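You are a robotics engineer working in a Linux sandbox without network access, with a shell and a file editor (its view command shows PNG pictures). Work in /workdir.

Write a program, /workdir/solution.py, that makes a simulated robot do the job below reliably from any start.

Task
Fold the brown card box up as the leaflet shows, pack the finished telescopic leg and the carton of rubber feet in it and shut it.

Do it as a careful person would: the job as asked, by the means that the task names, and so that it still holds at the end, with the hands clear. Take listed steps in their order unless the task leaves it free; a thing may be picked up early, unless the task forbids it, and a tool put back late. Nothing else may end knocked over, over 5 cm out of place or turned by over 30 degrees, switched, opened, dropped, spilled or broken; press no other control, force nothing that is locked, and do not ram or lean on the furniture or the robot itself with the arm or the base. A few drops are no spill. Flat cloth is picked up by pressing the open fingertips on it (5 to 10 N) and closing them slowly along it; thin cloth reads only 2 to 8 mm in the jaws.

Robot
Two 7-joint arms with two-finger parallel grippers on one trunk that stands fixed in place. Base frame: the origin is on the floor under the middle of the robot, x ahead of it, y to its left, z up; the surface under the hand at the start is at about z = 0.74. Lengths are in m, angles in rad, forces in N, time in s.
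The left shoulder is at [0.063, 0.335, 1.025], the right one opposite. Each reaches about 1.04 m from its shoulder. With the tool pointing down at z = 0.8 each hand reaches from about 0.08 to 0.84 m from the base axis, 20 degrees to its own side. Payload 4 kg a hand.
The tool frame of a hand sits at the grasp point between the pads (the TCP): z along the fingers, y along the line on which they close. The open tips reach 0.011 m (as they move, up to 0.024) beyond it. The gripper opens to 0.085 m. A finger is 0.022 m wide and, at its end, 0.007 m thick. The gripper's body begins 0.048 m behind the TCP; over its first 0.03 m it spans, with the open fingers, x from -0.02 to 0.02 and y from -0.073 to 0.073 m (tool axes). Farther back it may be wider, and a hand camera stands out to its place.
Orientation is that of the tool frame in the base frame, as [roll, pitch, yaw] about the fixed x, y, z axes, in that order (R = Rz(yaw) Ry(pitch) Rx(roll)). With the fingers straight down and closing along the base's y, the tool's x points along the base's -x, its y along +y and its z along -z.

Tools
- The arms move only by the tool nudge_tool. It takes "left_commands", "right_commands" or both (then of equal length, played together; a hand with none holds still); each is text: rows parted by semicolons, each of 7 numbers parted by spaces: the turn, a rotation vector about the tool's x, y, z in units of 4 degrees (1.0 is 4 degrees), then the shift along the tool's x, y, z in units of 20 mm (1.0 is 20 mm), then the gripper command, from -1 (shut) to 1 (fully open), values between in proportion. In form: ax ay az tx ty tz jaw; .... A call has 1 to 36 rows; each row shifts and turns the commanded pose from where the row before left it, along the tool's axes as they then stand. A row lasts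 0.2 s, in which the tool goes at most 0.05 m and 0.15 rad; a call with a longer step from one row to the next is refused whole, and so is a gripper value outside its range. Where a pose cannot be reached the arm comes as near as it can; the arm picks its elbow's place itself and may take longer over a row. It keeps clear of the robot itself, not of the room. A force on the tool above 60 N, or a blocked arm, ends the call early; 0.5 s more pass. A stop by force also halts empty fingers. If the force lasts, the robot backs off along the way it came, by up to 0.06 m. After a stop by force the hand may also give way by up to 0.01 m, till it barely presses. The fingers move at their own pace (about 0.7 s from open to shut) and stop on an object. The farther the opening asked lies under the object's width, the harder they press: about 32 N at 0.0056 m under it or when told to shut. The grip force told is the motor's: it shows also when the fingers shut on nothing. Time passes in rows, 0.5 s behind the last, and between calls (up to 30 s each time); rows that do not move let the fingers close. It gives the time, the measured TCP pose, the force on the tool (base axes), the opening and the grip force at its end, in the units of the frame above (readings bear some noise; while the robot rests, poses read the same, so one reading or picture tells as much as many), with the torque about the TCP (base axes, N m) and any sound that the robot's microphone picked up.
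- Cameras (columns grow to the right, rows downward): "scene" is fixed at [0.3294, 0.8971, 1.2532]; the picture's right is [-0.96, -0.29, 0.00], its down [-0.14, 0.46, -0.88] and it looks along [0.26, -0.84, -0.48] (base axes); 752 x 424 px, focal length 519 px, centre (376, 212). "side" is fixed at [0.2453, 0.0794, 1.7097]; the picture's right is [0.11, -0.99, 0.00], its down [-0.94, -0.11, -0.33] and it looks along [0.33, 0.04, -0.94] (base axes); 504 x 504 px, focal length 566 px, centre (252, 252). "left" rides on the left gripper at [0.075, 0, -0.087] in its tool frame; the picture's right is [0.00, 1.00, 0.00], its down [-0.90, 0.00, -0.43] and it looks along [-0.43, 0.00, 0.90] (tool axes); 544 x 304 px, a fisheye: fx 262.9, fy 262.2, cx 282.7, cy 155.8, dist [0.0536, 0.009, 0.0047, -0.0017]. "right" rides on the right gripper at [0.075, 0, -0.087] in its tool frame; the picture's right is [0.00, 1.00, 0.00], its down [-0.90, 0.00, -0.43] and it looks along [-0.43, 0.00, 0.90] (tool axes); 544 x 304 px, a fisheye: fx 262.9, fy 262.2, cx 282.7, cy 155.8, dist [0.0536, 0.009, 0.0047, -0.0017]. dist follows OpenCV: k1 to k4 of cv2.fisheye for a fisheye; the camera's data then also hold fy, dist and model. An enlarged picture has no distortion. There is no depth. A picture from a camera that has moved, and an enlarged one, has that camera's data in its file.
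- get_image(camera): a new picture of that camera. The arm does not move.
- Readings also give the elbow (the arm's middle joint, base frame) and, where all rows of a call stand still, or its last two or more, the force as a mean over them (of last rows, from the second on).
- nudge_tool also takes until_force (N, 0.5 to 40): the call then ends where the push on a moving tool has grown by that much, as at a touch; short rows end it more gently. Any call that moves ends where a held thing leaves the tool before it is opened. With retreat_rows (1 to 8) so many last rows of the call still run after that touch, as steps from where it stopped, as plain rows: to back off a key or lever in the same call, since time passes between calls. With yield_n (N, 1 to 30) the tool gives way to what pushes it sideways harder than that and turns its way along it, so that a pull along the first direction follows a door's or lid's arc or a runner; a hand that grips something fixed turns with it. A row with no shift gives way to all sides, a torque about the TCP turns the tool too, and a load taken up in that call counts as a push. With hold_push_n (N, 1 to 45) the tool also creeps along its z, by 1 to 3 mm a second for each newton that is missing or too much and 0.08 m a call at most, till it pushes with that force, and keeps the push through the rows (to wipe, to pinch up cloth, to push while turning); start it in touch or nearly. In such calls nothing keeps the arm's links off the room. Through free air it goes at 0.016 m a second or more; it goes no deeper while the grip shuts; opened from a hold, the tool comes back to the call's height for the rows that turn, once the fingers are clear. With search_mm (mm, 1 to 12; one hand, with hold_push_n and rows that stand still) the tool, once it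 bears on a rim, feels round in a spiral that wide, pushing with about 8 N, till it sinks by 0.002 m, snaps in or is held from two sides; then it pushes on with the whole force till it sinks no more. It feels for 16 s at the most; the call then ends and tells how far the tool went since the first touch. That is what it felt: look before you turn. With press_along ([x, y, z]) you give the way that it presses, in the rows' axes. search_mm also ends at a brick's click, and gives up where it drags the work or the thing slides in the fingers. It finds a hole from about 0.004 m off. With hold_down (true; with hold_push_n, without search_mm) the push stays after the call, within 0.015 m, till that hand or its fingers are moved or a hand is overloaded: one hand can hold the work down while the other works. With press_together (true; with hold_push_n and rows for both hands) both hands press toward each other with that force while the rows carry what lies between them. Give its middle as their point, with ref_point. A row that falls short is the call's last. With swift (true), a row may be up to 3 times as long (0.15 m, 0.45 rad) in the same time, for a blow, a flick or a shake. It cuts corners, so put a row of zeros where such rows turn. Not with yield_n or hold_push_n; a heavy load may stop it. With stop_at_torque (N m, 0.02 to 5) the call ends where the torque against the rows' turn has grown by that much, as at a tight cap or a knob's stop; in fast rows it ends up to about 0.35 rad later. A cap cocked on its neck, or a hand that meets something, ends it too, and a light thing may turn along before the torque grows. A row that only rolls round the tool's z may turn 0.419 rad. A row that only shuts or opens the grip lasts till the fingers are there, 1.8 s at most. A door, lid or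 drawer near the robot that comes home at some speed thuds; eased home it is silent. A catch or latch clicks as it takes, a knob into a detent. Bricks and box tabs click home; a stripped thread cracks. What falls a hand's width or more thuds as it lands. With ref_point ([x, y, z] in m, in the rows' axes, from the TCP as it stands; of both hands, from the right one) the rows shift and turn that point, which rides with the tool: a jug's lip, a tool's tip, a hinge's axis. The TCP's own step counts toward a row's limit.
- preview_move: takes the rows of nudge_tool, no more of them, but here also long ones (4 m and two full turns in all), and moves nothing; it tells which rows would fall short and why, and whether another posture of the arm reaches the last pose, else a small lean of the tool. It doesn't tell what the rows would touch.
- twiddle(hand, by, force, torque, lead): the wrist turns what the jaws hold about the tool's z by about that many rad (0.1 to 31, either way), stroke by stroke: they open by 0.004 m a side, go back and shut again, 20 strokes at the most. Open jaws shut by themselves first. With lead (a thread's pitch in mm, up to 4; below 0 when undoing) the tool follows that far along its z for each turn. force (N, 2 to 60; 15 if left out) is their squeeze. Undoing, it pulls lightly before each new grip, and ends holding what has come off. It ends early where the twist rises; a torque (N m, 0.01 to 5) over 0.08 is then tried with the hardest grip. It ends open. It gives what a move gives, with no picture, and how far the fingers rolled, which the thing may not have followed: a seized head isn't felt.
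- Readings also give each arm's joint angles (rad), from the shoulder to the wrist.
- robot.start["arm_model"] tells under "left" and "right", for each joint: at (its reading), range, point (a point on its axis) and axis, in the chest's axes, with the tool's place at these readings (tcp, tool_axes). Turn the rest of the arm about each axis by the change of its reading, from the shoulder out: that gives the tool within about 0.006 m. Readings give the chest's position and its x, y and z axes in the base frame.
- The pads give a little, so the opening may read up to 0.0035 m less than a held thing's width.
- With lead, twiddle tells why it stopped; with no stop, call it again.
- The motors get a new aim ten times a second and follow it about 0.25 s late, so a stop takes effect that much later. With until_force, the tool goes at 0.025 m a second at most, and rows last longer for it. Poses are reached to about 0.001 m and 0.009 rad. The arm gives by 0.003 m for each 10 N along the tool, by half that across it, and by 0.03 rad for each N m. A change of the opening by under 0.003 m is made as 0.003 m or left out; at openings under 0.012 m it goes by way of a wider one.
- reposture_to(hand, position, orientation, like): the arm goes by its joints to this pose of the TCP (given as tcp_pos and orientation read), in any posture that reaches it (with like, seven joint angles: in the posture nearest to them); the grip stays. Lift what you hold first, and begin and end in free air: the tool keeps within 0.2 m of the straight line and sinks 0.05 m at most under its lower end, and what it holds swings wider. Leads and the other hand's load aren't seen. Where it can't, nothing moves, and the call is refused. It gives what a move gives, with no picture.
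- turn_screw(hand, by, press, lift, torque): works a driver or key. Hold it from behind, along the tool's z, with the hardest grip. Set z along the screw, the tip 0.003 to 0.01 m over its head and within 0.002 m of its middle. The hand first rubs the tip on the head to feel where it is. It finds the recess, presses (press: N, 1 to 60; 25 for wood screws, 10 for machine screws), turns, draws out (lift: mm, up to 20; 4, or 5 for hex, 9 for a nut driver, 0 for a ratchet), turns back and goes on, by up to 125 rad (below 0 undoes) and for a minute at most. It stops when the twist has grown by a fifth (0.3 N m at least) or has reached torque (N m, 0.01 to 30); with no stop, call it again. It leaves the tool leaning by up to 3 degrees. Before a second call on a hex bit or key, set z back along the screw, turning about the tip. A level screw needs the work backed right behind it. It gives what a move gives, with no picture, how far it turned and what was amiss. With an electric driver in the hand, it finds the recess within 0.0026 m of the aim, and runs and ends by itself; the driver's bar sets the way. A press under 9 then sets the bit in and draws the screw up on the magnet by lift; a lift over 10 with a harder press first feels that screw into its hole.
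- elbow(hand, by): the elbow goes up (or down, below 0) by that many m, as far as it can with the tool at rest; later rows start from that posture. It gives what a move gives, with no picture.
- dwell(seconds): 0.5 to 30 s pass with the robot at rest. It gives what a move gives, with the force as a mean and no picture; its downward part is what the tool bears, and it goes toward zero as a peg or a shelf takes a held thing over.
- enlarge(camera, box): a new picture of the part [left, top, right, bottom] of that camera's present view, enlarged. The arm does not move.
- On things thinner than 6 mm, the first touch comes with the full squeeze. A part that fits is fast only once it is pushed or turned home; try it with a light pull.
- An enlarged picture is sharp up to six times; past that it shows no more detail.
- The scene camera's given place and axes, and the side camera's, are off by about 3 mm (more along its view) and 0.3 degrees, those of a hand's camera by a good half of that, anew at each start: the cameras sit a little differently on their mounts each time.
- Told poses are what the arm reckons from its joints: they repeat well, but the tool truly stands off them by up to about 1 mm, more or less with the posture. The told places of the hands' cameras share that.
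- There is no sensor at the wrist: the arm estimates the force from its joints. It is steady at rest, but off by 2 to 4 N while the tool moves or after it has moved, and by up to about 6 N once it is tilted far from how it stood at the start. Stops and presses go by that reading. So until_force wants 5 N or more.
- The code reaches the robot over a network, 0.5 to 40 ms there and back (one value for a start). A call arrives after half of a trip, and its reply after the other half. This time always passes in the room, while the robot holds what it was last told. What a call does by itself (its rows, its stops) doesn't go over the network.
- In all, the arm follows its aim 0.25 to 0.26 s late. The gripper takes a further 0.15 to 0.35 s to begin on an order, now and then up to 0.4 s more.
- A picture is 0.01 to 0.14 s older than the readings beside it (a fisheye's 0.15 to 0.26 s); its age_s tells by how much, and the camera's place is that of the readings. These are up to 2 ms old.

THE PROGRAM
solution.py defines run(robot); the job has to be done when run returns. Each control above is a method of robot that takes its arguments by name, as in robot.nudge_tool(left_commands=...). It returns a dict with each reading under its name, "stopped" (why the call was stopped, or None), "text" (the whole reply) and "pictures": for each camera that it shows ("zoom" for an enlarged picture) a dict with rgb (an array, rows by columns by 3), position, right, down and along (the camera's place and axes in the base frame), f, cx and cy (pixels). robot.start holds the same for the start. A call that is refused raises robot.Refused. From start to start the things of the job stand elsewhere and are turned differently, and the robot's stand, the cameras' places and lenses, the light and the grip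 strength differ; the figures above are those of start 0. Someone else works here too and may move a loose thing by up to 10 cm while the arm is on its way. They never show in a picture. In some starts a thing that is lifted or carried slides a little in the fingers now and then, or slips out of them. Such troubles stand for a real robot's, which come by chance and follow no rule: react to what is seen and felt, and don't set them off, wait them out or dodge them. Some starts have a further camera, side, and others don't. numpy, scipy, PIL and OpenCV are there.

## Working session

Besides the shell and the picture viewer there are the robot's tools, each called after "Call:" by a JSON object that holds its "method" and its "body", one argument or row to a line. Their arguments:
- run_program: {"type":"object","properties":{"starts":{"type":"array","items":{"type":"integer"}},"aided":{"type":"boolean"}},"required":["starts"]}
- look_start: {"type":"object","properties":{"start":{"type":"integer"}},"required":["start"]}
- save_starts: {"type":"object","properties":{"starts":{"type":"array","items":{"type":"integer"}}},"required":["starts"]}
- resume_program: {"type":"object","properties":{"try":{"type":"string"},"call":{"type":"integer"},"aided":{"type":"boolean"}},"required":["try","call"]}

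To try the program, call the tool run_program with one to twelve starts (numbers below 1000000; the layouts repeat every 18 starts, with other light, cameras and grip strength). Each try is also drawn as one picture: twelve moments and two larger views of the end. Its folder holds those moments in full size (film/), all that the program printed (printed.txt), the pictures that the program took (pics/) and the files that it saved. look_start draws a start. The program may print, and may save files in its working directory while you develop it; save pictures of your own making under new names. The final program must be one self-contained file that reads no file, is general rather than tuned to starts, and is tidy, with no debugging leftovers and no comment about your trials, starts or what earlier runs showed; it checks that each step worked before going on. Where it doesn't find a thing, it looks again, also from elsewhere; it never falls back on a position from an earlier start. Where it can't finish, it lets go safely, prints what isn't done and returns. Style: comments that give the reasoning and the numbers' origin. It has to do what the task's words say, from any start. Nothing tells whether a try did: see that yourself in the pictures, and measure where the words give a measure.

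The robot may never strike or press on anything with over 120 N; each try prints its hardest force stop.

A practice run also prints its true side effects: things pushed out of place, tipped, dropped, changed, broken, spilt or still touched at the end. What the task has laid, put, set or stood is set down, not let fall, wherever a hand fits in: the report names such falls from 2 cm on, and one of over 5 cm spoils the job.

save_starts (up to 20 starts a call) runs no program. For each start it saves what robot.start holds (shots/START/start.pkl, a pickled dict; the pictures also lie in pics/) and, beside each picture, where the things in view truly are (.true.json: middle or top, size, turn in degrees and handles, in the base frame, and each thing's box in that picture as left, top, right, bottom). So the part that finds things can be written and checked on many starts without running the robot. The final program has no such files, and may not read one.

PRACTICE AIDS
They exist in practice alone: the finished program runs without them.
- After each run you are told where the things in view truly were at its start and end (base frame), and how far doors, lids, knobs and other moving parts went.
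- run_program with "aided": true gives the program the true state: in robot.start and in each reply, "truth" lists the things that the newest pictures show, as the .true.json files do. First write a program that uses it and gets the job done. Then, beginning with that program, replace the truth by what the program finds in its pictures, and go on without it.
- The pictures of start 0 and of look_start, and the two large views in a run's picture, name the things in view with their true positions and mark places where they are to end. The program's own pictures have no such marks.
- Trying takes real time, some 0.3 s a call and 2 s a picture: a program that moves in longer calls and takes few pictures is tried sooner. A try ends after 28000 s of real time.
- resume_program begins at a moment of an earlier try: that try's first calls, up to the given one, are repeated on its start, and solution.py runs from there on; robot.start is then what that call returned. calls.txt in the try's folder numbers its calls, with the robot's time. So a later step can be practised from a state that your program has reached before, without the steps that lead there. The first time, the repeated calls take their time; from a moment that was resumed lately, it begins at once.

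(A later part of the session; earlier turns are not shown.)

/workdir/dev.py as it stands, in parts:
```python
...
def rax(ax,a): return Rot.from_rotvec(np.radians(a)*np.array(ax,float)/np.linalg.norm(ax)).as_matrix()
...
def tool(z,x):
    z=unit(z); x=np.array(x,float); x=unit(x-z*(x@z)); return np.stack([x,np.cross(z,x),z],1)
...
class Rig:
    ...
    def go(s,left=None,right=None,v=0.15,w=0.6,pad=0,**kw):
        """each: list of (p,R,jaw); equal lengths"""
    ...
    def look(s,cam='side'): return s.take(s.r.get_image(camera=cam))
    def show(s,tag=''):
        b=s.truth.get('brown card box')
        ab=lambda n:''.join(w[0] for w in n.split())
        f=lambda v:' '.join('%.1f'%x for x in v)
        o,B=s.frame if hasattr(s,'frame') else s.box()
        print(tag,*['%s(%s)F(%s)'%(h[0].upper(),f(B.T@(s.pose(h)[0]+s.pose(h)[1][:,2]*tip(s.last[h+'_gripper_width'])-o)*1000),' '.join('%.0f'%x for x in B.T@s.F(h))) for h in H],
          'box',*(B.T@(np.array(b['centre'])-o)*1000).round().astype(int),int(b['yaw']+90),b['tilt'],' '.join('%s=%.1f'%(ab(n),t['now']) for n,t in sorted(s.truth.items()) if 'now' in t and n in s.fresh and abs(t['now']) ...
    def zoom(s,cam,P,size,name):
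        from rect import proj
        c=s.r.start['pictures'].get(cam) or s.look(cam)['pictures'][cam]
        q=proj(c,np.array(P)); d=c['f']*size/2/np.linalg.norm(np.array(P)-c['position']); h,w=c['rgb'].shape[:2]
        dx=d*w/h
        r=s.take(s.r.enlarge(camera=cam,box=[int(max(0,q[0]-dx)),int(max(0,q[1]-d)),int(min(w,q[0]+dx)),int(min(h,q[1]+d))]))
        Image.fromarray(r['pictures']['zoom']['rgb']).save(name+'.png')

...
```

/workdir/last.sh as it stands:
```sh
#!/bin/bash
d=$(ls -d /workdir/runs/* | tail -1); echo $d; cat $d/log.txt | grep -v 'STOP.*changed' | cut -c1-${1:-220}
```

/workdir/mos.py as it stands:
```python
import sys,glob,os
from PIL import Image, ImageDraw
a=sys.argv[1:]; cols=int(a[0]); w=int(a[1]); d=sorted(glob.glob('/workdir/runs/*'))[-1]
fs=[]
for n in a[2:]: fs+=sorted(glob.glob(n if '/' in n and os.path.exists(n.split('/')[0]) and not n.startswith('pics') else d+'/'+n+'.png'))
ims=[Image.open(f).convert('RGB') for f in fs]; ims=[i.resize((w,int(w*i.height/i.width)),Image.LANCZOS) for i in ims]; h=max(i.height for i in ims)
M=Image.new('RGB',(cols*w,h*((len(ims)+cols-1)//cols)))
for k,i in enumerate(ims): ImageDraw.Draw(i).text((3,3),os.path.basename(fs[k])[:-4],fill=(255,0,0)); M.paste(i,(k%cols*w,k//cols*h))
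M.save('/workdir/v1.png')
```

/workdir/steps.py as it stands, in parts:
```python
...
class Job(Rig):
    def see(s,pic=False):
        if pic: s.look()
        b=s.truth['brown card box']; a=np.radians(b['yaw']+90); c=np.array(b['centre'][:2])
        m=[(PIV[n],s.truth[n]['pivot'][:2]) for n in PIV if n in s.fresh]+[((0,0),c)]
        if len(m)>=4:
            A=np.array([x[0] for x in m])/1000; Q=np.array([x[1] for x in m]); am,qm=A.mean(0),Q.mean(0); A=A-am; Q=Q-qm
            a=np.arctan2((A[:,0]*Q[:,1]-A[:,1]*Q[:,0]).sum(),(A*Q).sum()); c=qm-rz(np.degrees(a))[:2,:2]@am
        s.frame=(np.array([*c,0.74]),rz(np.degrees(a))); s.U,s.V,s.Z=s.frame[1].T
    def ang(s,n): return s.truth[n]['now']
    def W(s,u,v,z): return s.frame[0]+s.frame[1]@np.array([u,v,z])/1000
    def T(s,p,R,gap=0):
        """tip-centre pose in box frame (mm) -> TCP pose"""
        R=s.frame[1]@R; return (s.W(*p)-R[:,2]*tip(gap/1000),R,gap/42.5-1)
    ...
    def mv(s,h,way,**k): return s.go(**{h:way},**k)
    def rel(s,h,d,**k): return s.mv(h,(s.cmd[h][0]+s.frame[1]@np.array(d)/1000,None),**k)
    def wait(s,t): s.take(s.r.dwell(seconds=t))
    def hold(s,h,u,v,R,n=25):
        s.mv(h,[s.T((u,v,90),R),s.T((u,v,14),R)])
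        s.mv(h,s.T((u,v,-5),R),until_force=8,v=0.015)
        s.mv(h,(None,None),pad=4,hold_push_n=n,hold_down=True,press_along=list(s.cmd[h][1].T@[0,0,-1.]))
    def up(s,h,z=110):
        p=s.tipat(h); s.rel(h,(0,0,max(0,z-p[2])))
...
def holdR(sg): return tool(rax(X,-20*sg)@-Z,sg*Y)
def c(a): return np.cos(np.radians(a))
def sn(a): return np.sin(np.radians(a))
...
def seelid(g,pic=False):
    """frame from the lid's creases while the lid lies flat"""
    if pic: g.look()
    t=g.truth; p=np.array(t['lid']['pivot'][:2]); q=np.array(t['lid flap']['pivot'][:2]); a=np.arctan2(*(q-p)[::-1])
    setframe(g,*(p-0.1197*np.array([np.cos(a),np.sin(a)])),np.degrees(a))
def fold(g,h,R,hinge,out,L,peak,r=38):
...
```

View /workdir/v1.png

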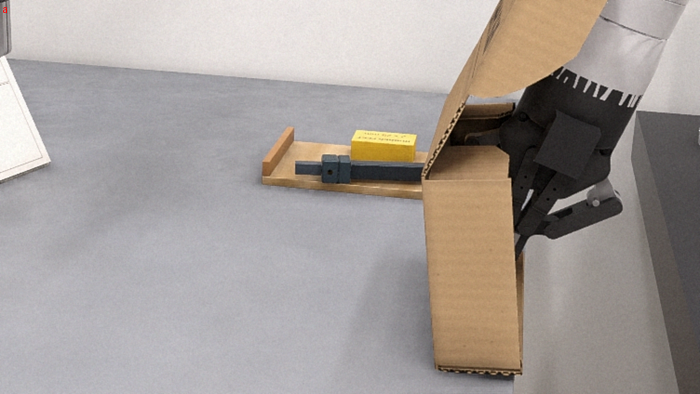

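```bash
cd /workdir
sed -n 246,260p runs/030_start8/calls.txt | tr '\n' ';'
cat > solution.py <<'E'
import sys; sys.path.insert(0,'/workdir')
from steps import *
def run(robot):
    g=Job(robot); g.look(); g.look('scene'); g.mute=('ear','inner','top','front'); seelid(g,1)
    def st(t): g.show('%s w%.1f'%(t,g.last['right_gripper_width']*1000))
    H0=np.array([66.5,0,1.5]); R=tool(-Z,-Y); h='right'
    P=lambda a,z,gap:g.T(H0+rax(Y,a)@(np.array([-63,-20,z])-H0),rax(Y,a)@R,gap)
    g.mv(h,[P(31,100,40)],pad=2); g.mv(h,P(31,28,40)); g.mv(h,P(31,28,0),pad=5); st('pinch')
    g.mv(h,[P(a,28,0) for a in (20,10,0)],v=0.06); st('down')
    g.mv(h,g.T((-33,-20,28),R,0),v=0.06)
    g.mv(h,(None,None,-0.3),pad=4); g.up(h,90); g.see(1); st('free')
    HR=tool(rax(X,50)@-Z,-Y)
    g.mv(h,g.T((-62,-81,90),HR),pad=2); g.mv(h,g.T((-62,-81,72),HR))
    g.mv(h,g.T((-62,-81,55),HR),until_force=6,v=0.015)
    g.mv(h,(None,None),pad=4,hold_push_n=15,hold_down=True,press_along=list(g.cmd[h][1].T@[0,0,-1.])); g.see(1); st('held')
    g.zoom('scene',g.W(60,0,80),0.3,'a')
    h='left'; R=tool(-Z,X); d=lambda a:np.array([c(a),0,sn(a)])
    b0=g.ang('back wall')
    E=lambda b,l,r=122.8:H0+53.2*d(b)+r*d(b+l)+Y*25
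    g.mv(h,[g.T(E(b0,0)+[35,0,80],R),g.T(E(b0,0)+[35,0,-18],R)])
    for b in (b0,40,50,60,70,80,90): g.mv(h,g.T(E(b,0)+[11,0,-18],R),v=0.06); st('b%d'%b)
    for l in (10,20,30,40,50,55):
        g.mv(h,g.T(E(90,l,104)+1.5*d(l)+[11,0,0],R),v=0.06); st('l%d'%l)
        if l in (30,55): g.zoom('scene',g.W(20,0,80),0.25,'b%d'%l)
E
```

```text
246 438.4 s get_image;247 438.4 s get_image;248 438.5 s get_image;249 439.8 s nudge_tool;250 442.2 s nudge_tool;251 443.3 s nudge_tool;252 449.8 s dwell;253 451.6 s nudge_tool;254 452.9 s nudge_tool;255 454.0 s nudge_tool;256 456.1 s nudge_tool;257 458.2 s nudge_tool;258 461.7 s nudge_tool;259 461.7 s get_image;260 463.1 s nudge_tool;
```

Call:
{"method": "resume_program", "body": {
  "try": "030_start8",
  "call": 256,
  "aided": true
}}

```text
start 8: the program ran to its end; ended at 493 s after 36 calls; force stops 0; side effects: spares box roll is still touched; spares box lid is still touched; picture: runs/031_start8/film.png
truly, at the start (base frame, m): brown card box middle [0.463, 0.151, 0.741], turned -81.0 degrees; finished telescopic leg middle [0.431, -0.073, 0.76], turned 3.0 degrees; brown card box inside top [0.465, 0.151, 0.743], turned -81.0 degrees; carton of rubber feet middle [0.43, -0.136, 0.76], turned 3.0 degrees; brown card box left back ear middle [0.535, 0.287, 0.741], turned to 0.0 degrees (shut 90.0, open 0.0); brown card box left side middle [0.444, 0.273, 0.741], turned to 0.0 degrees (shut 90.0, open 0.0); order board middle [0.439, -0.105, 0.752], turned -87.0 degrees; brown card box left lid wing middle [0.628, 0.289, 0.741], turned to 0.0 degrees (shut 90.0, open 0.0); brown card box left front ear middle [0.353, 0.258, 0.741], turned to -0.0 degrees (shut 90.0, open 0.0); brown card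 box back wall middle [0.555, 0.165, 0.741], turned to -0.0 degrees (shut 90.0, open 0.0); brown card box right side middle [0.482, 0.029, 0.741], turned to 0.0 degrees (shut 90.0, open 0.0); brown card box lid middle [0.642, 0.179, 0.741], turned to -0.0 degrees (shut 90.0, open 0.0); brown card box right back ear middle [0.573, 0.043, 0.741], turned to 0.0 degrees (shut 90.0, open 0.0); brown card box right front ear middle [0.39, 0.015, 0.741], turned to -0.0 degrees (shut 90.0, open 0.0); brown card box front wall middle [0.371, 0.137, 0.741], turned to -0.0 degrees (shut 90.0, open 0.0); brown card box lid flap middle [0.724, 0.191, 0.741], turned to 0.0 degrees (shut 90.0, open 0.0)
truly, at the end (base frame, m): brown card box middle [0.404, 0.19, 0.742], turned -88.0 degrees; finished telescopic leg middle [0.423, -0.057, 0.761], turned 15.0 degrees; brown card box inside top [0.405, 0.19, 0.744], turned -88.0 degrees; carton of rubber feet middle [0.43, -0.136, 0.76], turned 3.0 degrees; brown card box lid flap middle [0.36, 0.188, 0.847], turned to 102.2 degrees (shut 90.0, open 0.0); brown card box lid middle [0.418, 0.191, 0.832], turned to 53.6 degrees (shut 90.0, open 0.0); brown card box right lid wing middle [0.409, 0.097, 0.817], turned to 87.3 degrees (shut 90.0, open 0.0); brown card box right side middle [0.407, 0.094, 0.769], turned to 89.3 degrees (shut 90.0, open 0.0); brown card box left lid wing middle [0.401, 0.283, 0.817], turned to 87.7 degrees (shut 90.0, open 0.0); brown card box wall top middle [0.339, 0.188, 0.795], turned to 85.2 degrees (shut 90.0, open 0.0); brown card box inner wall middle [0.344, 0.188, 0.769], turned to 94.0 degrees (shut 90.0, open 0.0); brown card box front wall middle [0.336, 0.187, 0.768], turned to 89.5 degrees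 (shut 90.0, open 0.0); brown card box left side middle [0.399, 0.287, 0.769], turned to 89.6 degrees (shut 90.0, open 0.0); brown card box left front ear middle [0.337, 0.255, 0.768], turned to 89.6 degrees (shut 90.0, open 0.0); brown card box back wall middle [0.469, 0.193, 0.77], turned to 90.5 degrees (shut 90.0, open 0.0); brown card box left back ear middle [0.463, 0.26, 0.77], turned to 90.0 degrees (shut 90.0, open 0.0)
truly, parts that move: brown card box left back ear turns from 90 (shut) to 0 (open) degrees: 0 at the start, 0 to 90 on the way, 90 at the end; brown card box left side turns from 90 (shut) to 0 (open) degrees: 0 at the start, 0 to 89.7 on the way, 89.6 at the end; brown card box left lid wing turns from 90 (shut) to 0 (open) degrees: 0 at the start, 0 to 87.7 on the way, 87.7 at the end; brown card box left front ear turns from 90 (shut) to 0 (open) degrees: -0 at the start, -0 to 89.6 on the way, 89.6 at the end; brown card box back wall turns from 90 (shut) to 0 (open) degrees: -0 at the start, -0 to 90.5 on the way, 90.5 at the end; brown card box right side turns from 90 (shut) to 0 (open) degrees: 0 at the start, 0 to 89.4 on the way, 89.3 at the end; brown card box lid turns from 90 (shut) to 0 (open) degrees: -0 at the start, -0.3 to 53.6 on the way, 53.6 at the end; brown card box right back ear turns from 90 (shut) to 0 (open) degrees: 0 at the start, 0 to 90 on the way, 90 at the end
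```

```bash
cd /workdir; ./last.sh; python3 mos.py 3 500 a b30 b55; tail -3 runs/031_start8/calls.txt
```

```text
/workdir/runs/031_start8
pinch w9.7 L(259.7 120.4 198.5)F(-1 1 1) R(-30.5 -19.1 90.7)F(0 -1 -0) box 11 0 36 2 31 bw=30.9 llw=86.8 ls=89.7 lf=102.3 rs=89.3
down w9.7 L(259.7 120.3 198.3)F(-1 1 0) R(-62.8 -20.1 27.9)F(0 0 -1) box 1 -1 2 2 0 bw=33.1 llw=86.8 ls=89.7 lf=102.2 rs=89.3
free w29.5 L(230.0 121.0 198.4)F(-1 1 -0) R(-62.5 -19.1 90.7)F(-0 -1 -2) box 0 0 1 2 0 bw=33.4 llw=86.8 ls=89.7 lf=102.2 rs=89.3
held w0.0 L(230.4 119.9 198.6)F(-2 -1 -3) R(-61.8 -80.7 64.3)F(-3 -1 16) box 0 0 1 2 0 bw=33.5 llw=86.8 ls=89.6 lf=102.2 rs=89.3
b33 w0.0 L(223.8 24.9 80.7)F(-0 -0 0) R(-61.8 -80.5 64.3)F(-3 -1 16) box 0 0 2 2 0 bw=34.9 llw=86.8 lf=102.2 rlw=86.9 rs=89.3
b40 w0.0 L(211.5 25.3 96.9)F(0 -2 -0) R(-61.7 -80.4 64.3)F(-3 -1 16) box 0 0 2 2 0 bw=41.3 llw=86.8 lf=102.2 rlw=86.9 rs=89.3
b50 w0.0 L(190.0 24.6 118.9)F(1 1 1) R(-61.8 -80.4 64.3)F(-3 -0 15) box 0 0 2 2 0 bw=50.4 llw=86.8 l=0.6 lf=102.2 rlw=86.9 rs=89.3
b60 w0.0 L(164.5 24.9 136.3)F(1 -1 -0) R(-62.0 -80.4 64.3)F(-3 -0 15) box -1 0 2 2 0 bw=59.5 llw=86.8 l=1.9 lf=102.2 rlw=86.9 rs=89.3
b70 w0.0 L(137.0 24.4 149.6)F(0 -1 -1) R(-62.2 -80.2 64.3)F(-3 0 16) box -1 0 2 2 0 bw=68.2 llw=86.8 l=3.2 lf=102.2 rlw=86.9 rs=89.3
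b80 w0.0 L(107.2 25.4 157.2)F(-1 -0 -1) R(-62.4 -80.1 64.0)F(-3 0 15) box -1 0 2 2 1 bw=77.1 llw=86.8 l=4.4 lf=102.2 rlw=86.9 rs=89.3
b90 w0.0 L(77.1 24.5 160.5)F(1 -1 -1) R(-62.7 -80.0 63.9)F(-4 -0 16) box -1 1 3 2 1 bw=86.1 llw=86.8 l=5.4 lf=102.2 rlw=86.9 rs=89.3
l10 w0.0 L(60.2 25.0 157.4)F(1 0 -0) R(-62.3 -79.9 63.9)F(-3 0 15) box -1 1 2 2 1 bw=90.5 llw=86.8 l=9.0 lf=102.2 rlw=86.9 rs=89.3
l20 w0.0 L(42.5 24.8 154.2)F(3 1 1) R(-62.8 -79.9 63.9)F(-4 0 15) box -1 1 3 2 1 bw=90.5 llw=86.8 ls=89.6 l=18.0 lf=102.2 rlw=86.9 rs=89.3
l30 w0.0 L(26.0 25.3 146.1)F(2 1 0) R(-62.8 -79.9 63.9)F(-4 0 15) box -1 1 3 2 1 bw=90.5 llw=86.8 ls=89.6 l=28.3 lf=102.2 rlw=86.9 rs=89.3
l40 w0.0 L(10.8 24.6 135.6)F(0 3 0) R(-62.8 -79.8 63.9)F(-4 1 15) box -1 1 3 2 1 bw=90.5 llw=86.8 ls=89.6 l=38.7 lf=102.2 rlw=86.9 rs=89.3
l50 w0.0 L(-1.6 24.8 123.3)F(0 1 1) R(-62.8 -79.8 63.9)F(-4 0 15) box -1 1 3 2 1 bw=90.5 llw=87.1 ls=89.6 l=48.4 lf=102.2 rlw=86.9 rs=89.3
l55 w0.0 L(-6.9 25.0 116.0)F(0 -3 2) R(-62.7 -79.7 63.9)F(-3 1 15) box -1 1 2 2 1 bw=90.5 llw=87.7 ls=89.6 l=53.6 lf=102.2 rlw=87.3 rs=89.3
290 492.5 s nudge_tool
291 492.5 s get_image
292 492.5 s enlarge
```

View /workdir/v1.png

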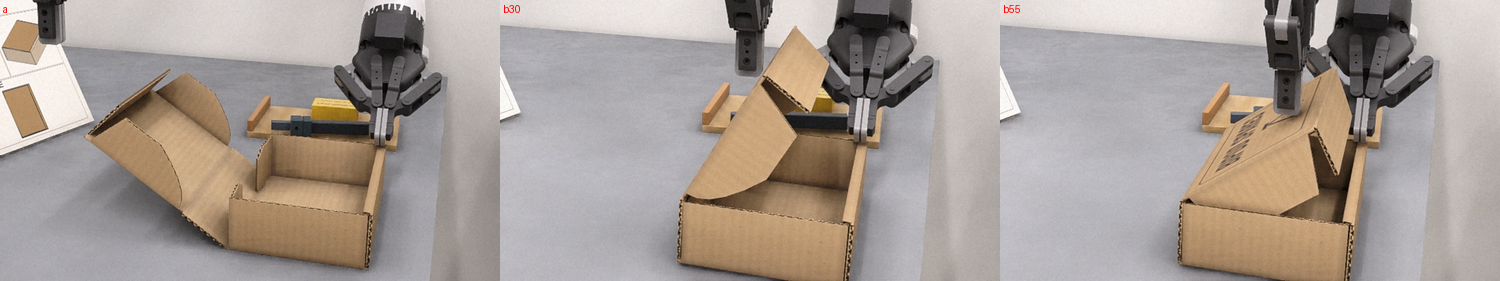

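```bash
cd /workdir
cat > solution.py <<'E'
import sys; sys.path.insert(0,'/workdir')
from steps import *
def run(robot):
    g=Job(robot); g.look(); g.look('scene'); g.mute=('ear','inner','top','front'); g.see(1)
    def st(t): g.show('%s'%(t))
    H0=np.array([66.5,0,1.5])
    h='left'; R=tool(-Z,X); d=lambda a:np.array([c(a),0,sn(a)])
    E=lambda b,l,r=122.8:H0+53.2*d(b)+r*d(b+l)+Y*25
    for l in (60,65,70,75,80,85,90,92,95):
        if l==75: g.rel('right',(-5,-25,25))
        g.mv(h,g.T(E(90,l,104)+1.5*d(l)+[11,0,0],R),v=0.04); st('l%d'%l)
        if l in (70,92): g.zoom('scene',g.W(20,0,60),0.2,'b%d'%l)
    g.wait(6); st('wait')
    for i in range(5): g.rel(h,(0,0,4)); st('up')
    g.rel(h,(0,0,80)); g.wait(10); st('free')
    g.zoom('scene',g.W(20,0,60),0.2,'c')
E
```

```text
(no output)
```

Call:
{"method": "resume_program", "body": {
  "try": "031_start8",
  "call": 290,
  "aided": true
}}

```text
start 8: the program ran to its end; ended at 524 s after 27 calls; force stops 0; side effects: none; picture: runs/032_start8/film.png
truly, at the start (base frame, m): brown card box middle [0.463, 0.151, 0.741], turned -81.0 degrees; finished telescopic leg middle [0.431, -0.073, 0.76], turned 3.0 degrees; brown card box inside top [0.465, 0.151, 0.743], turned -81.0 degrees; carton of rubber feet middle [0.43, -0.136, 0.76], turned 3.0 degrees; brown card box left back ear middle [0.535, 0.287, 0.741], turned to 0.0 degrees (shut 90.0, open 0.0); brown card box left side middle [0.444, 0.273, 0.741], turned to 0.0 degrees (shut 90.0, open 0.0); order board middle [0.439, -0.105, 0.752], turned -87.0 degrees; brown card box left lid wing middle [0.628, 0.289, 0.741], turned to 0.0 degrees (shut 90.0, open 0.0); brown card box left front ear middle [0.353, 0.258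, 0.741], turned to -0.0 degrees (shut 90.0, open 0.0); brown card box back wall middle [0.555, 0.165, 0.741], turned to -0.0 degrees (shut 90.0, open 0.0); brown card box right side middle [0.482, 0.029, 0.741], turned to 0.0 degrees (shut 90.0, open 0.0); brown card box lid middle [0.642, 0.179, 0.741], turned to -0.0 degrees (shut 90.0, open 0.0); brown card box right back ear middle [0.573, 0.043, 0.741], turned to 0.0 degrees (shut 90.0, open 0.0); brown card box right front ear middle [0.39, 0.015, 0.741], turned to -0.0 degrees (shut 90.0, open 0.0); brown card box front wall middle [0.371, 0.137, 0.741], turned to -0.0 degrees (shut 90.0, open 0.0); brown card box lid flap middle [0.724, 0.191, 0.741], turned to 0.0 degrees (shut 90.0, open 0.0)
truly, at the end (base frame, m): brown card box middle [0.4, 0.192, 0.741], turned -87.0 degrees; finished telescopic leg middle [0.423, -0.057, 0.761], turned 15.0 degrees; carton of rubber feet middle [0.43, -0.136, 0.76], turned 3.0 degrees; brown card box lid flap middle [0.448, 0.194, 0.891], turned to 101.9 degrees (shut 90.0, open 0.0); brown card box right front ear middle [0.34, 0.121, 0.768], turned to 89.6 degrees (shut 90.0, open 0.0); brown card box right side middle [0.405, 0.095, 0.768], turned to 89.7 degrees (shut 90.0, open 0.0); brown card box wall top middle [0.336, 0.188, 0.795], turned to 85.2 degrees (shut 90.0, open 0.0); brown card box lid middle [0.484, 0.196, 0.842], turned to 55.0 degrees (shut 90.0, open 0.0); brown card box left lid wing middle [0.459, 0.288, 0.839], turned to 87.0 degrees (shut 90.0, open 0.0); brown card box right lid wing middle [0.469, 0.102, 0.839], turned to 87.1 degrees (shut 90.0, open 0.0); brown card box inner wall middle [0.34, 0.188, 0.769], turned to 94.0 degrees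 (shut 90.0, open 0.0); brown card box front wall middle [0.333, 0.188, 0.768], turned to 89.5 degrees (shut 90.0, open 0.0); brown card box left front ear middle [0.333, 0.255, 0.768], turned to 89.6 degrees (shut 90.0, open 0.0); brown card box right back ear middle [0.468, 0.128, 0.768], turned to 87.3 degrees (shut 90.0, open 0.0); brown card box left side middle [0.394, 0.288, 0.768], turned to 89.7 degrees (shut 90.0, open 0.0); brown card box left back ear middle [0.461, 0.262, 0.768], turned to 87.5 degrees (shut 90.0, open 0.0)
truly, parts that move: brown card box left back ear turns from 90 (shut) to 0 (open) degrees: 0 at the start, 0 to 90 on the way, 87.5 at the end; brown card box left side turns from 90 (shut) to 0 (open) degrees: 0 at the start, 0 to 89.7 on the way, 89.7 at the end; brown card box left lid wing turns from 90 (shut) to 0 (open) degrees: 0 at the start, 0 to 88.1 on the way, 87 at the end; brown card box left front ear turns from 90 (shut) to 0 (open) degrees: -0 at the start, -0 to 89.6 on the way, 89.6 at the end; brown card box back wall turns from 90 (shut) to 0 (open) degrees: -0 at the start, -0 to 90.5 on the way, 50.4 at the end; brown card box right side turns from 90 (shut) to 0 (open) degrees: 0 at the start, 0 to 89.7 on the way, 89.7 at the end; brown card box lid turns from 90 (shut) to 0 (open) degrees: -0 at the start, -0.3 to 93.4 on the way, 55 at the end; brown card box right back ear turns from 90 (shut) to 0 (open) degrees: 0 at the start, 0 to 90 on the way, 87.3 at the end
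```

```bash
cd /workdir; ./last.sh; python3 mos.py 3 500 b70 b92 c; tail -3 runs/032_start8/calls.txt
```

```text
/workdir/runs/032_start8
l60 L(-12.0 25.5 107.8)F(-0 -2 3) R(-62.2 -80.5 63.9)F(-3 1 15) box -1 0 2 2 1 bw=90.5 llw=87.7 ls=89.6 l=59.3 lf=102.2 rlw=87.4 rs=89.3
l65 L(-16.7 25.6 99.6)F(1 -0 2) R(-62.0 -80.4 63.9)F(-3 1 15) box -1 1 2 3 0 bw=90.5 llw=87.8 ls=89.6 l=64.6 lf=102.2 rlw=87.5 rs=89.3
l70 L(-19.6 25.3 92.8)F(2 -1 2) R(-62.2 -80.4 64.1)F(-3 1 15) box -1 1 2 3 0 bw=90.5 llw=87.8 ls=89.6 l=68.7 lf=102.2 rlw=87.6 rs=89.3
l75 L(-23.1 25.5 82.4)F(-0 0 3) R(-67.0 -105.5 81.5)F(-3 3 -2) box -2 1 1 3 0 bw=90.5 llw=87.9 ls=89.6 l=74.5 lf=102.2 rlw=87.7 rs=89.3
l80 L(-25.4 25.7 73.6)F(-0 1 -0) R(-67.1 -105.5 81.5)F(-3 3 -2) box -3 1 1 3 0 bw=90.5 llw=87.9 ls=89.6 l=79.4 lf=102.1 rlw=87.8 rs=89.3
l85 L(-26.9 25.9 64.7)F(-2 -1 3) R(-67.1 -105.5 81.5)F(-3 3 -2) box -4 2 1 3 0 bw=90.5 llw=88.0 ls=89.6 l=84.4 lf=102.1 rlw=87.9 rs=89.3
l90 L(-26.9 25.8 56.4)F(-1 -1 2) R(-67.1 -105.5 81.5)F(-3 3 -2) box -4 2 1 3 0 bw=90.5 llw=88.0 ls=89.6 l=89.3 lf=102.0 rlw=88.0 rs=89.3
l92 L(-27.0 25.9 52.3)F(0 0 4) R(-67.1 -105.5 81.5)F(-3 3 -2) box -4 2 1 3 0 bw=90.4 llw=88.0 ls=89.6 l=92.1 lf=102.0 rlw=88.0 rs=89.5
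l95 L(-26.9 25.8 50.6)F(-1 -1 10) R(-67.2 -105.5 81.6)F(-3 3 -2) box -4 2 1 3 0 bw=90.4 llw=88.1 ls=89.6 l=93.3 lf=102.0 rlw=88.1 rs=89.6
wait L(-26.8 25.7 50.5)F(-1 -1 10) R(-67.1 -105.5 81.6)F(-3 3 -2) box -4 2 1 3 0 bw=90.4 llw=88.1 ls=89.7 l=93.4 lf=102.6 rlw=88.1 rs=89.7
up L(-26.8 25.7 50.9)F(-0 -1 2) R(-67.1 -105.5 81.5)F(-3 3 -2) box -4 2 1 3 0 bw=90.4 llw=88.1 ls=89.7 l=93.3 lf=102.7 rlw=88.1 rs=89.7
up L(-26.9 25.9 55.2)F(1 -0 1) R(-67.1 -105.5 81.5)F(-3 3 -2) box -4 2 1 3 0 bw=89.9 llw=88.0 ls=89.7 l=90.5 lf=102.0 rlw=88.0 rs=89.7
up L(-26.6 25.9 58.4)F(2 0 -0) R(-67.1 -105.5 81.5)F(-3 3 -2) box -4 2 1 3 0 bw=89.2 llw=88.0 ls=89.7 l=89.3 lf=102.0 rlw=88.0 rs=89.7
up L(-26.9 26.0 63.3)F(-0 0 -1) R(-67.0 -105.5 81.5)F(-3 3 -2) box -4 2 1 3 0 bw=88.4 llw=88.0 ls=89.7 l=87.5 lf=102.0 rlw=88.0 rs=89.7
up L(-26.8 26.4 66.5)F(-0 -1 0) R(-67.1 -105.5 81.5)F(-3 3 -2) box -4 2 1 3 0 bw=87.4 llw=88.0 ls=89.7 l=86.6 lf=102.0 rlw=88.0 rs=89.7
free L(-27.3 25.4 147.1)F(1 -3 -2) R(-67.0 -105.5 81.5)F(-3 2 -2) box -4 2 1 3 0 bw=50.4 llw=87.0 ls=89.7 l=55.0 lf=101.9 rlw=87.1 rs=89.7
315 524.1 s dwell
316 524.1 s get_image
317 524.1 s enlarge
```

View /workdir/v1.png

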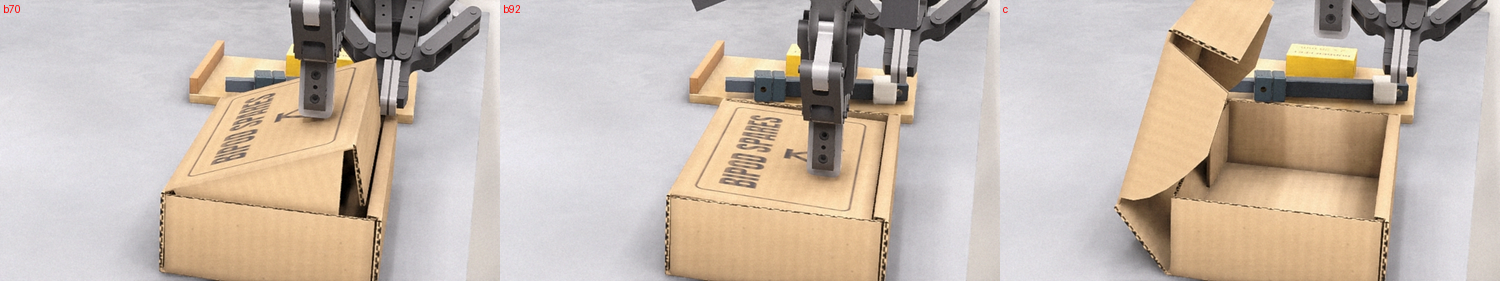

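```bash
cd /workdir
cat >> steps.py <<'E'
H0=np.array([66.5,0,1.5])
dd=lambda a:np.array([c(a),0,sn(a)])
def rockdown(g):
    R=tool(-Z,-Y); h='right'
    P=lambda a,z,gap:g.T(H0+rax(Y,a)@(np.array([-63,-20,z])-H0),rax(Y,a)@R,gap)
    g.mv(h,[P(31,100,40)],pad=2); g.mv(h,P(31,28,40)); g.mv(h,P(31,28,0),pad=5)
    g.mv(h,[P(a,28,0) for a in (20,10,0)],v=0.06)
    g.mv(h,g.T((-33,-20,28),R,0),v=0.06)
    g.mv(h,(None,None,-0.3),pad=4); g.up(h,90); g.see(1); g.show('down')
def corner(g):
    HR=tool(rax(X,50)@-Z,-Y); h='right'
    g.mv(h,g.T((-62,-81,90),HR),pad=2); g.mv(h,g.T((-62,-81,72),HR))
    g.mv(h,g.T((-62,-81,55),HR),until_force=6,v=0.015)
    g.mv(h,(None,None),pad=4,hold_push_n=15,hold_down=True,press_along=list(g.cmd[h][1].T@[0,0,-1.])); g.see(1); g.show('held')
E
cat > solution.py <<'E'
import sys; sys.path.insert(0,'/workdir')
from steps import *
def run(robot):
    g=Job(robot); g.look(); g.look('scene'); g.mute=('ear','side','inner','top','front'); seelid(g,1)
    g.up('left',100); g.mv('left',g.T((198,160,110),tool(-Z,Y)))
    g.hold('right',175,-30,holdR(-1),30); seelid(g,1)
    fold(g,'left',tool(-Z,Y),(198,91.5,1.5),Y,46,150)
    g.mv('left',g.T((300,50,110),tool(-Z,X))); seelid(g,1)
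    fold(g,'left',tool(-Z,X),(242.5,45,1.5),X,46,102)
    g.up('left',150); g.mv('left',g.T((290,120,200),tool(-Z,Y),85)); g.up('right',200)
    rockdown(g); corner(g)
    g.zoom('scene',g.W(100,0,80),0.3,'b')
E
```

```text
(no output)
```

Call:
{"method": "resume_program", "body": {
  "try": "028_start8",
  "call": 198,
  "aided": true
}}

```text
start 8: the program ran to its end; ended at 463 s after 65 calls; force stops 0; side effects: spares box roll is still touched; picture: runs/033_start8/film.png
truly, at the start (base frame, m): brown card box middle [0.463, 0.151, 0.741], turned -81.0 degrees; finished telescopic leg middle [0.431, -0.073, 0.76], turned 3.0 degrees; brown card box inside top [0.465, 0.151, 0.743], turned -81.0 degrees; carton of rubber feet middle [0.43, -0.136, 0.76], turned 3.0 degrees; brown card box left back ear middle [0.535, 0.287, 0.741], turned to 0.0 degrees (shut 90.0, open 0.0); brown card box left side middle [0.444, 0.273, 0.741], turned to 0.0 degrees (shut 90.0, open 0.0); order board middle [0.439, -0.105, 0.752], turned -87.0 degrees; brown card box left lid wing middle [0.628, 0.289, 0.741], turned to 0.0 degrees (shut 90.0, open 0.0); brown card box left front ear middle [0.353, 0.258, 0.741], turned to -0.0 degrees (shut 90.0, open 0.0); brown card box back wall middle [0.555, 0.165, 0.741], turned to -0.0 degrees (shut 90.0, open 0.0); brown card box right side middle [0.482, 0.029, 0.741], turned to 0.0 degrees (shut 90.0, open 0.0); brown card box lid middle [0.642, 0.179, 0.741], turned to -0.0 degrees (shut 90.0, open 0.0); brown card box right back ear middle [0.573, 0.043, 0.741], turned to 0.0 degrees (shut 90.0, open 0.0); brown card box right front ear middle [0.39, 0.015, 0.741], turned to -0.0 degrees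 (shut 90.0, open 0.0); brown card box front wall middle [0.371, 0.137, 0.741], turned to -0.0 degrees (shut 90.0, open 0.0); brown card box lid flap middle [0.724, 0.191, 0.741], turned to 0.0 degrees (shut 90.0, open 0.0)
truly, at the end (base frame, m): brown card box middle [0.401, 0.187, 0.742], turned -89.0 degrees; finished telescopic leg middle [0.423, -0.057, 0.761], turned 15.0 degrees; brown card box inside top [0.403, 0.187, 0.743], turned -89.0 degrees; carton of rubber feet middle [0.43, -0.136, 0.76], turned 3.0 degrees; brown card box right front ear middle [0.339, 0.119, 0.768], turned to 89.6 degrees (shut 90.0, open 0.0); brown card box right side middle [0.403, 0.091, 0.768], turned to 89.3 degrees (shut 90.0, open 0.0); brown card box wall top middle [0.338, 0.186, 0.795], turned to 90.1 degrees (shut 90.0, open 0.0); brown card box inner wall middle [0.342, 0.186, 0.768], turned to 89.1 degrees (shut 90.0, open 0.0); brown card box front wall middle [0.335, 0.186, 0.768], turned to 89.5 degrees (shut 90.0, open 0.0); brown card box right back ear middle [0.468, 0.121, 0.768], turned to 86.2 degrees (shut 90.0, open 0.0); brown card box lid flap middle [0.614, 0.191, 0.861], turned to 57.2 degrees (shut 90.0, open 0.0); brown card box left lid wing middle [0.553, 0.283, 0.823], turned to 87.1 degrees (shut 90.0, open 0.0); brown card box left front ear middle [0.337, 0.254, 0.768], turned to 89.6 degrees (shut 90.0, open 0.0); brown card box back wall middle [0.49, 0.189, 0.756], turned to 34.1 degrees (shut 90.0, open 0.0); brown card box left side middle [0.4, 0.284, 0.768], turned to 89.7 degrees (shut 90.0, open 0.0); brown card box lid middle [0.563, 0.19, 0.805], turned to -0.6 degrees (shut 90.0, open 0.0)
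truly, parts that move: brown card box left back ear turns from 90 (shut) to 0 (open) degrees: 0 at the start, 0 to 86.5 on the way, 86.4 at the end; brown card box left side turns from 90 (shut) to 0 (open) degrees: 0 at the start, 0 to 89.8 on the way, 89.7 at the end; brown card box left lid wing turns from 90 (shut) to 0 (open) degrees: 0 at the start, 0 to 149.4 on the way, 87.1 at the end; brown card box left front ear turns from 90 (shut) to 0 (open) degrees: -0 at the start, -0 to 90 on the way, 89.6 at the end; brown card box back wall turns from 90 (shut) to 0 (open) degrees: -0 at the start, -0 to 34.1 on the way, 34.1 at the end; brown card box right side turns from 90 (shut) to 0 (open) degrees: 0 at the start, 0 to 89.4 on the way, 89.3 at the end; brown card box lid turns from 90 (shut) to 0 (open) degrees: -0 at the start, -0.6 to 0.1 on the way, -0.6 at the end; brown card box right back ear turns from 90 (shut) to 0 (open) degrees: 0 at the start, 0 to 86.3 on the way, 86.2 at the end
```

```bash
cd /workdir; ./last.sh | tail -5; tail -3 runs/033_start8/calls.txt
```

```text
pry L(275.7 44.6 33.0)F(5 -1 1) R(176.6 -27.5 5.6)F(-11 -7 29) box 10 0 36 2 31 bw=30.8 llw=87.2 lf=61.8 rlw=87.0
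fold L(248.1 45.4 39.7)F(5 0 -0) R(176.7 -27.3 5.7)F(-10 -7 29) box 10 0 36 2 31 bw=30.8 llw=87.2 lf=100.0 rlw=87.0
free L(277.7 45.5 24.5)F(-0 -1 2) R(176.7 -27.3 5.7)F(-10 -6 28) box 10 0 36 2 31 bw=30.8 llw=87.2 lf=59.0 rlw=87.0
down L(264.9 122.3 199.4)F(-0 -1 1) R(-60.6 -20.8 88.5)F(-0 0 -1) box 0 0 1 1 0 bw=33.7 llw=87.2 lf=57.2
held L(264.2 123.1 199.7)F(-1 -0 1) R(-63.4 -82.4 63.6)F(-4 -1 16) box 0 0 2 1 0 bw=34.1 llw=87.1 l=-0.6 lf=57.2 rlw=86.9
261 462.4 s get_image
262 462.5 s get_image
263 462.5 s enlarge
```

```bash
cd /workdir; cat > solution.py <<'E'
import sys; sys.path.insert(0,'/workdir')
from steps import *
def run(robot):
    g=Job(robot); g.look(); g.look('scene'); g.mute=('ear','inner','top','front','side'); g.see(1)
    st=g.show
    def fork(b,l,r,tau,d=(0,0,0)):
        B=H0+53.2*dd(b)+r*dd(b+l)+1.5*dd(b+l-90)+Y*25+d
        return g.T(B+42.5*dd(-tau),rax(Y,tau)@tool(-Z,Y),85)
    h='left'
    g.mv(h,[fork(34,0,110,40,(55,0,90)),fork(34,0,110,40,(40,0,5))])
    g.mv(h,[fork(b,0,108,40,(12,0,0)) for b in range(34,91,8)],v=0.08); st('b90')
    g.mv(h,[fork(90,l,r,35,(x,0,0)) for l,r,x in ((10,104,9),(20,100,7),(30,94,5),(40,88,3),(50,82,1),(57,78,0),(63,75.5,0))],v=0.06); st('l63')
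    g.zoom('scene',g.W(20,0,80),0.25,'a')
    R=rax(Y,-20)@tool(-Z,-Y)
    def F(l,f,r,d=(0,0,0)):
        p=H0+53.2*Z+122.8*dd(90+l)+r*dd(90+l+f)+1.5*dd(l+f)-Y*20+d
        return g.T(p-9*dd(20),R)
    g.rel('right',(-10,-35,25)); st('off'); g.see()
    g.mv('right',[g.T((-115,-100,110),R),F(63,57,27,(-30,0,10))]); st('pre')
    for f in (57,70,80,90,100,105): g.mv('right',F(63,f,26),v=0.04); st('f%d'%f)
    g.zoom('scene',g.W(20,0,80),0.25,'b')
    for l in (66,70,73): g.go(left=fork(90,l,75.5,35-(l-63)),right=F(l,103,24),v=0.03); st('l%d'%l)
    g.zoom('scene',g.W(20,0,80),0.25,'c')
    g.rel('right',(-30,0,15)); st('out')
    for l in (78,84,90,94): g.mv(h,fork(90,l,75.5,35-(l-63)),v=0.03); st('l%d'%l)
    g.wait(5); g.rel(h,(6,0,6)); st('rel'); g.rel(h,(10,0,60)); g.wait(15); st('free')
    g.zoom('scene',g.W(20,0,80),0.25,'d')
E
```

```text
(no output)
```

Call:
{"method": "resume_program", "body": {
  "try": "033_start8",
  "call": 261,
  "aided": true
}}

```text
start 8: the program ran to its end; ended at 512 s after 34 calls; force stops 0; side effects: none; picture: runs/034_start8/film.png
truly, at the start (base frame, m): brown card box middle [0.463, 0.151, 0.741], turned -81.0 degrees; finished telescopic leg middle [0.431, -0.073, 0.76], turned 3.0 degrees; brown card box inside top [0.465, 0.151, 0.743], turned -81.0 degrees; carton of rubber feet middle [0.43, -0.136, 0.76], turned 3.0 degrees; brown card box left back ear middle [0.535, 0.287, 0.741], turned to 0.0 degrees (shut 90.0, open 0.0); brown card box left side middle [0.444, 0.273, 0.741], turned to 0.0 degrees (shut 90.0, open 0.0); order board middle [0.439, -0.105, 0.752], turned -87.0 degrees; brown card box left lid wing middle [0.628, 0.289, 0.741], turned to 0.0 degrees (shut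 90.0, open 0.0); brown card box left front ear middle [0.353, 0.258, 0.741], turned to -0.0 degrees (shut 90.0, open 0.0); brown card box back wall middle [0.555, 0.165, 0.741], turned to -0.0 degrees (shut 90.0, open 0.0); brown card box right side middle [0.482, 0.029, 0.741], turned to 0.0 degrees (shut 90.0, open 0.0); brown card box lid middle [0.642, 0.179, 0.741], turned to -0.0 degrees (shut 90.0, open 0.0); brown card box right back ear middle [0.573, 0.043, 0.741], turned to 0.0 degrees (shut 90.0, open 0.0); brown card box right front ear middle [0.39, 0.015, 0.741], turned to -0.0 degrees (shut 90.0, open 0.0); brown card box front wall middle [0.371, 0.137, 0.741], turned to -0.0 degrees (shut 90.0, open 0.0); brown card box lid flap middle [0.724, 0.191, 0.741], turned to 0.0 degrees (shut 90.0, open 0.0)
truly, at the end (base frame, m): brown card box middle [0.396, 0.174, 0.741], turned -90.0 degrees; finished telescopic leg middle [0.423, -0.057, 0.761], turned 15.0 degrees; brown card box inside top [0.398, 0.174, 0.743], turned -90.0 degrees; carton of rubber feet middle [0.43, -0.136, 0.76], turned 3.0 degrees; brown card box wall top middle [0.332, 0.174, 0.795], turned to 90.2 degrees (shut 90.0, open 0.0); brown card box front wall middle [0.329, 0.174, 0.768], turned to 89.5 degrees (shut 90.0, open 0.0); brown card box inner wall middle [0.336, 0.174, 0.768], turned to 89.1 degrees (shut 90.0, open 0.0); brown card box left back ear middle [0.461, 0.241, 0.768], turned to 86.4 degrees (shut 90.0, open 0.0); brown card box back wall middle [0.485, 0.174, 0.757], turned to 34.5 degrees (shut 90.0, open 0.0); brown card box left front ear middle [0.332, 0.241, 0.768], turned to 89.6 degrees (shut 90.0, open 0.0); brown card box lid middle [0.558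, 0.174, 0.806], turned to -0.7 degrees (shut 90.0, open 0.0); brown card box left side middle [0.396, 0.27, 0.768], turned to 89.7 degrees (shut 90.0, open 0.0); brown card box left lid wing middle [0.549, 0.267, 0.824], turned to 87.1 degrees (shut 90.0, open 0.0); brown card box right back ear middle [0.461, 0.106, 0.768], turned to 86.1 degrees (shut 90.0, open 0.0); brown card box right side middle [0.396, 0.077, 0.768], turned to 89.3 degrees (shut 90.0, open 0.0); brown card box lid flap middle [0.605, 0.175, 0.862], turned to 65.1 degrees (shut 90.0, open 0.0)
truly, parts that move: brown card box left back ear turns from 90 (shut) to 0 (open) degrees: 0 at the start, 0 to 86.5 on the way, 86.4 at the end; brown card box left side turns from 90 (shut) to 0 (open) degrees: 0 at the start, 0 to 89.8 on the way, 89.7 at the end; brown card box left lid wing turns from 90 (shut) to 0 (open) degrees: 0 at the start, 0 to 149.4 on the way, 87.1 at the end; brown card box left front ear turns from 90 (shut) to 0 (open) degrees: -0 at the start, -0 to 90 on the way, 89.6 at the end; brown card box back wall turns from 90 (shut) to 0 (open) degrees: -0 at the start, -0 to 34.5 on the way, 34.5 at the end; brown card box right side turns from 90 (shut) to 0 (open) degrees: 0 at the start, 0 to 89.4 on the way, 89.3 at the end; brown card box lid turns from 90 (shut) to 0 (open) degrees: -0 at the start, -0.7 to 0.1 on the way, -0.7 at the end; brown card box right back ear turns from 90 (shut) to 0 (open) degrees: 0 at the start, 0 to 86.3 on the way, 86.1 at the end
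```

```bash
cd /workdir; ./last.sh; python3 mos.py 2 600 a b c d
```

```text
/workdir/runs/034_start8
  TEXT left hand out of reach, approached as far as the arm can: row 3 (row 3: joint 6 at its end (1 is at the shoulder); short by 0.011 m and 0.07 rad)
  TEXT left hand out of reach, approached as far as the arm can: row 1 (row 1: joint 6 at its end (1 is at the shoulder); short by 0.009 m and 0.035 rad)
b90 L(271.1 81.3 175.7)F(-1 -0 0) R(-63.6 -82.6 63.6)F(-4 1 16) box 0 0 2 1 0 bw=34.1 llw=87.1 l=-0.6 lf=57.2 rlw=86.9
l63 L(33.3 25.3 65.6)F(-1 0 1) R(-63.6 -82.5 63.6)F(-4 1 16) box 1 0 2 1 0 bw=32.7 llw=87.1 rlw=86.9
off L(33.6 25.3 65.6)F(-2 0 1) R(-74.6 -117.3 82.2)F(-2 2 -2) box -6 -13 1 0 0 bw=34.5 llw=87.1 l=-0.7 rlw=86.9
  TEXT the right upper arm leant on something, up to 62 N | hardest press of base, trunk or arm so far: 55 N | stops so far: 1
  STOP row 1 (right hand): the arm was blocked (upper ar
pre L(38.7 39.5 65.7)F(-2 1 -0) R(-72.2 -99.5 84.6)F(-3 1 -2) box 0 0 1 0 0 bw=34.5 llw=87.1 l=-0.7 rlw=86.9
  TEXT the right upper arm leant on something, up to 15 N | hardest press of base, trunk or arm so far: 55 N | stops so far: 1
f57 L(38.6 39.5 65.6)F(-1 1 1) R(-72.4 -21.7 96.0)F(-0 -1 -2) box 0 0 1 0 0 bw=34.5 llw=87.1 l=-0.7 rlw=86.9
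  TEXT hardest press of base, trunk or arm so far: 55 N | stops so far: 1
f70 L(38.7 39.3 65.7)F(-1 1 1) R(-69.2 -21.7 90.6)F(-0 -1 -2) box 0 0 1 0 0 bw=34.5 llw=87.1 l=-0.7 rlw=86.9
  TEXT hardest press of base, trunk or arm so far: 55 N | stops so far: 1
f80 L(38.6 39.4 65.7)F(-1 1 1) R(-65.2 -21.4 87.3)F(0 0 -2) box 0 0 1 0 0 bw=34.5 llw=87.1 l=-0.7 rlw=86.9
  TEXT hardest press of base, trunk or arm so far: 55 N | stops so far: 1
f90 L(38.6 39.3 65.7)F(-1 1 1) R(-62.4 -21.6 85.1)F(0 0 -2) box 0 0 1 0 0 bw=34.5 llw=87.1 l=-0.7 rlw=86.9
  TEXT hardest press of base, trunk or arm so far: 55 N | stops so far: 1
f100 L(38.6 39.4 65.7)F(-1 1 1) R(-58.4 -22.2 83.2)F(0 0 -2) box 0 0 1 0 0 bw=34.5 llw=87.1 l=-0.7 rlw=86.9
  TEXT hardest press of base, trunk or arm so far: 55 N | stops so far: 1
f105 L(38.6 39.4 65.7)F(-1 1 1) R(-56.3 -21.5 82.0)F(0 -0 -2) box 0 0 1 0 0 bw=34.5 llw=87.1 l=-0.7 rlw=86.9
  TEXT hardest press of base, trunk or arm so far: 55 N | stops so far: 1
l66 L(34.4 24.5 63.9)F(-0 1 1) R(-58.5 -22.1 78.6)F(0 -0 -1) box 0 0 1 0 0 bw=34.5 llw=87.1 l=-0.7 rlw=86.9
  TEXT hardest press of base, trunk or arm so far: 55 N | stops so far: 1
l70 L(33.8 24.5 62.4)F(1 -1 -0) R(-59.8 -22.1 70.8)F(0 1 -0) box 0 0 1 0 0 bw=34.5 llw=87.1 l=-0.7 rlw=86.9
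  TEXT hardest press of base, trunk or arm so far: 55 N | stops so far: 1
l73 L(33.6 24.0 60.7)F(0 -0 1) R(-60.9 -22.3 63.8)F(-1 1 -0) box 0 0 1 0 0 bw=34.5 llw=87.1 l=-0.7 rlw=86.9
  TEXT hardest press of base, trunk or arm so far: 55 N | stops so far: 1
out L(33.6 24.0 60.7)F(0 -0 1) R(-91.1 -21.3 78.8)F(1 0 -1) box 0 0 1 0 0 bw=34.5 llw=87.1 l=-0.7 rlw=86.9
  TEXT hardest press of base, trunk or arm so far: 55 N | stops so far: 1
l78 L(32.8 24.4 57.8)F(1 -0 0) R(-90.6 -21.5 78.6)F(1 0 -1) box 0 0 1 0 0 bw=34.5 llw=87.1 l=-0.7 rlw=86.9
  TEXT hardest press of base, trunk or arm so far: 55 N | stops so far: 1
l84 L(32.7 24.4 54.4)F(0 -1 1) R(-90.6 -21.5 78.6)F(2 0 -1) box 0 0 1 0 0 bw=34.5 llw=87.1 l=-0.7 rlw=86.9
  TEXT hardest press of base, trunk or arm so far: 55 N | stops so far: 1
l90 L(33.0 24.7 50.4)F(-0 2 0) R(-90.6 -21.5 78.6)F(2 0 -1) box 0 0 1 0 0 bw=34.5 llw=87.1 l=-0.7 rlw=86.9
  TEXT hardest press of base, trunk or arm so far: 55 N | stops so far: 1
l94 L(33.0 24.7 48.8)F(0 1 -1) R(-90.6 -21.5 78.6)F(2 0 -1) box 0 0 1 0 0 bw=34.5 llw=87.1 l=-0.7 rlw=86.9
  TEXT hardest press of base, trunk or arm so far: 55 N | stops so far: 1
rel L(39.4 24.3 54.0)F(-1 -1 -0) R(-90.7 -21.4 78.6)F(2 0 -1) box 0 0 1 0 0 bw=34.5 llw=87.1 l=-0.7 rlw=86.9
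  TEXT hardest press of base, trunk or arm so far: 55 N | stops so far: 1
free L(49.0 24.6 114.0)F(0 0 0) R(-90.7 -21.5 78.6)F(2 0 -1) box 0 0 1 0 0 bw=34.5 llw=87.1 l=-0.7 lf=65.1
```

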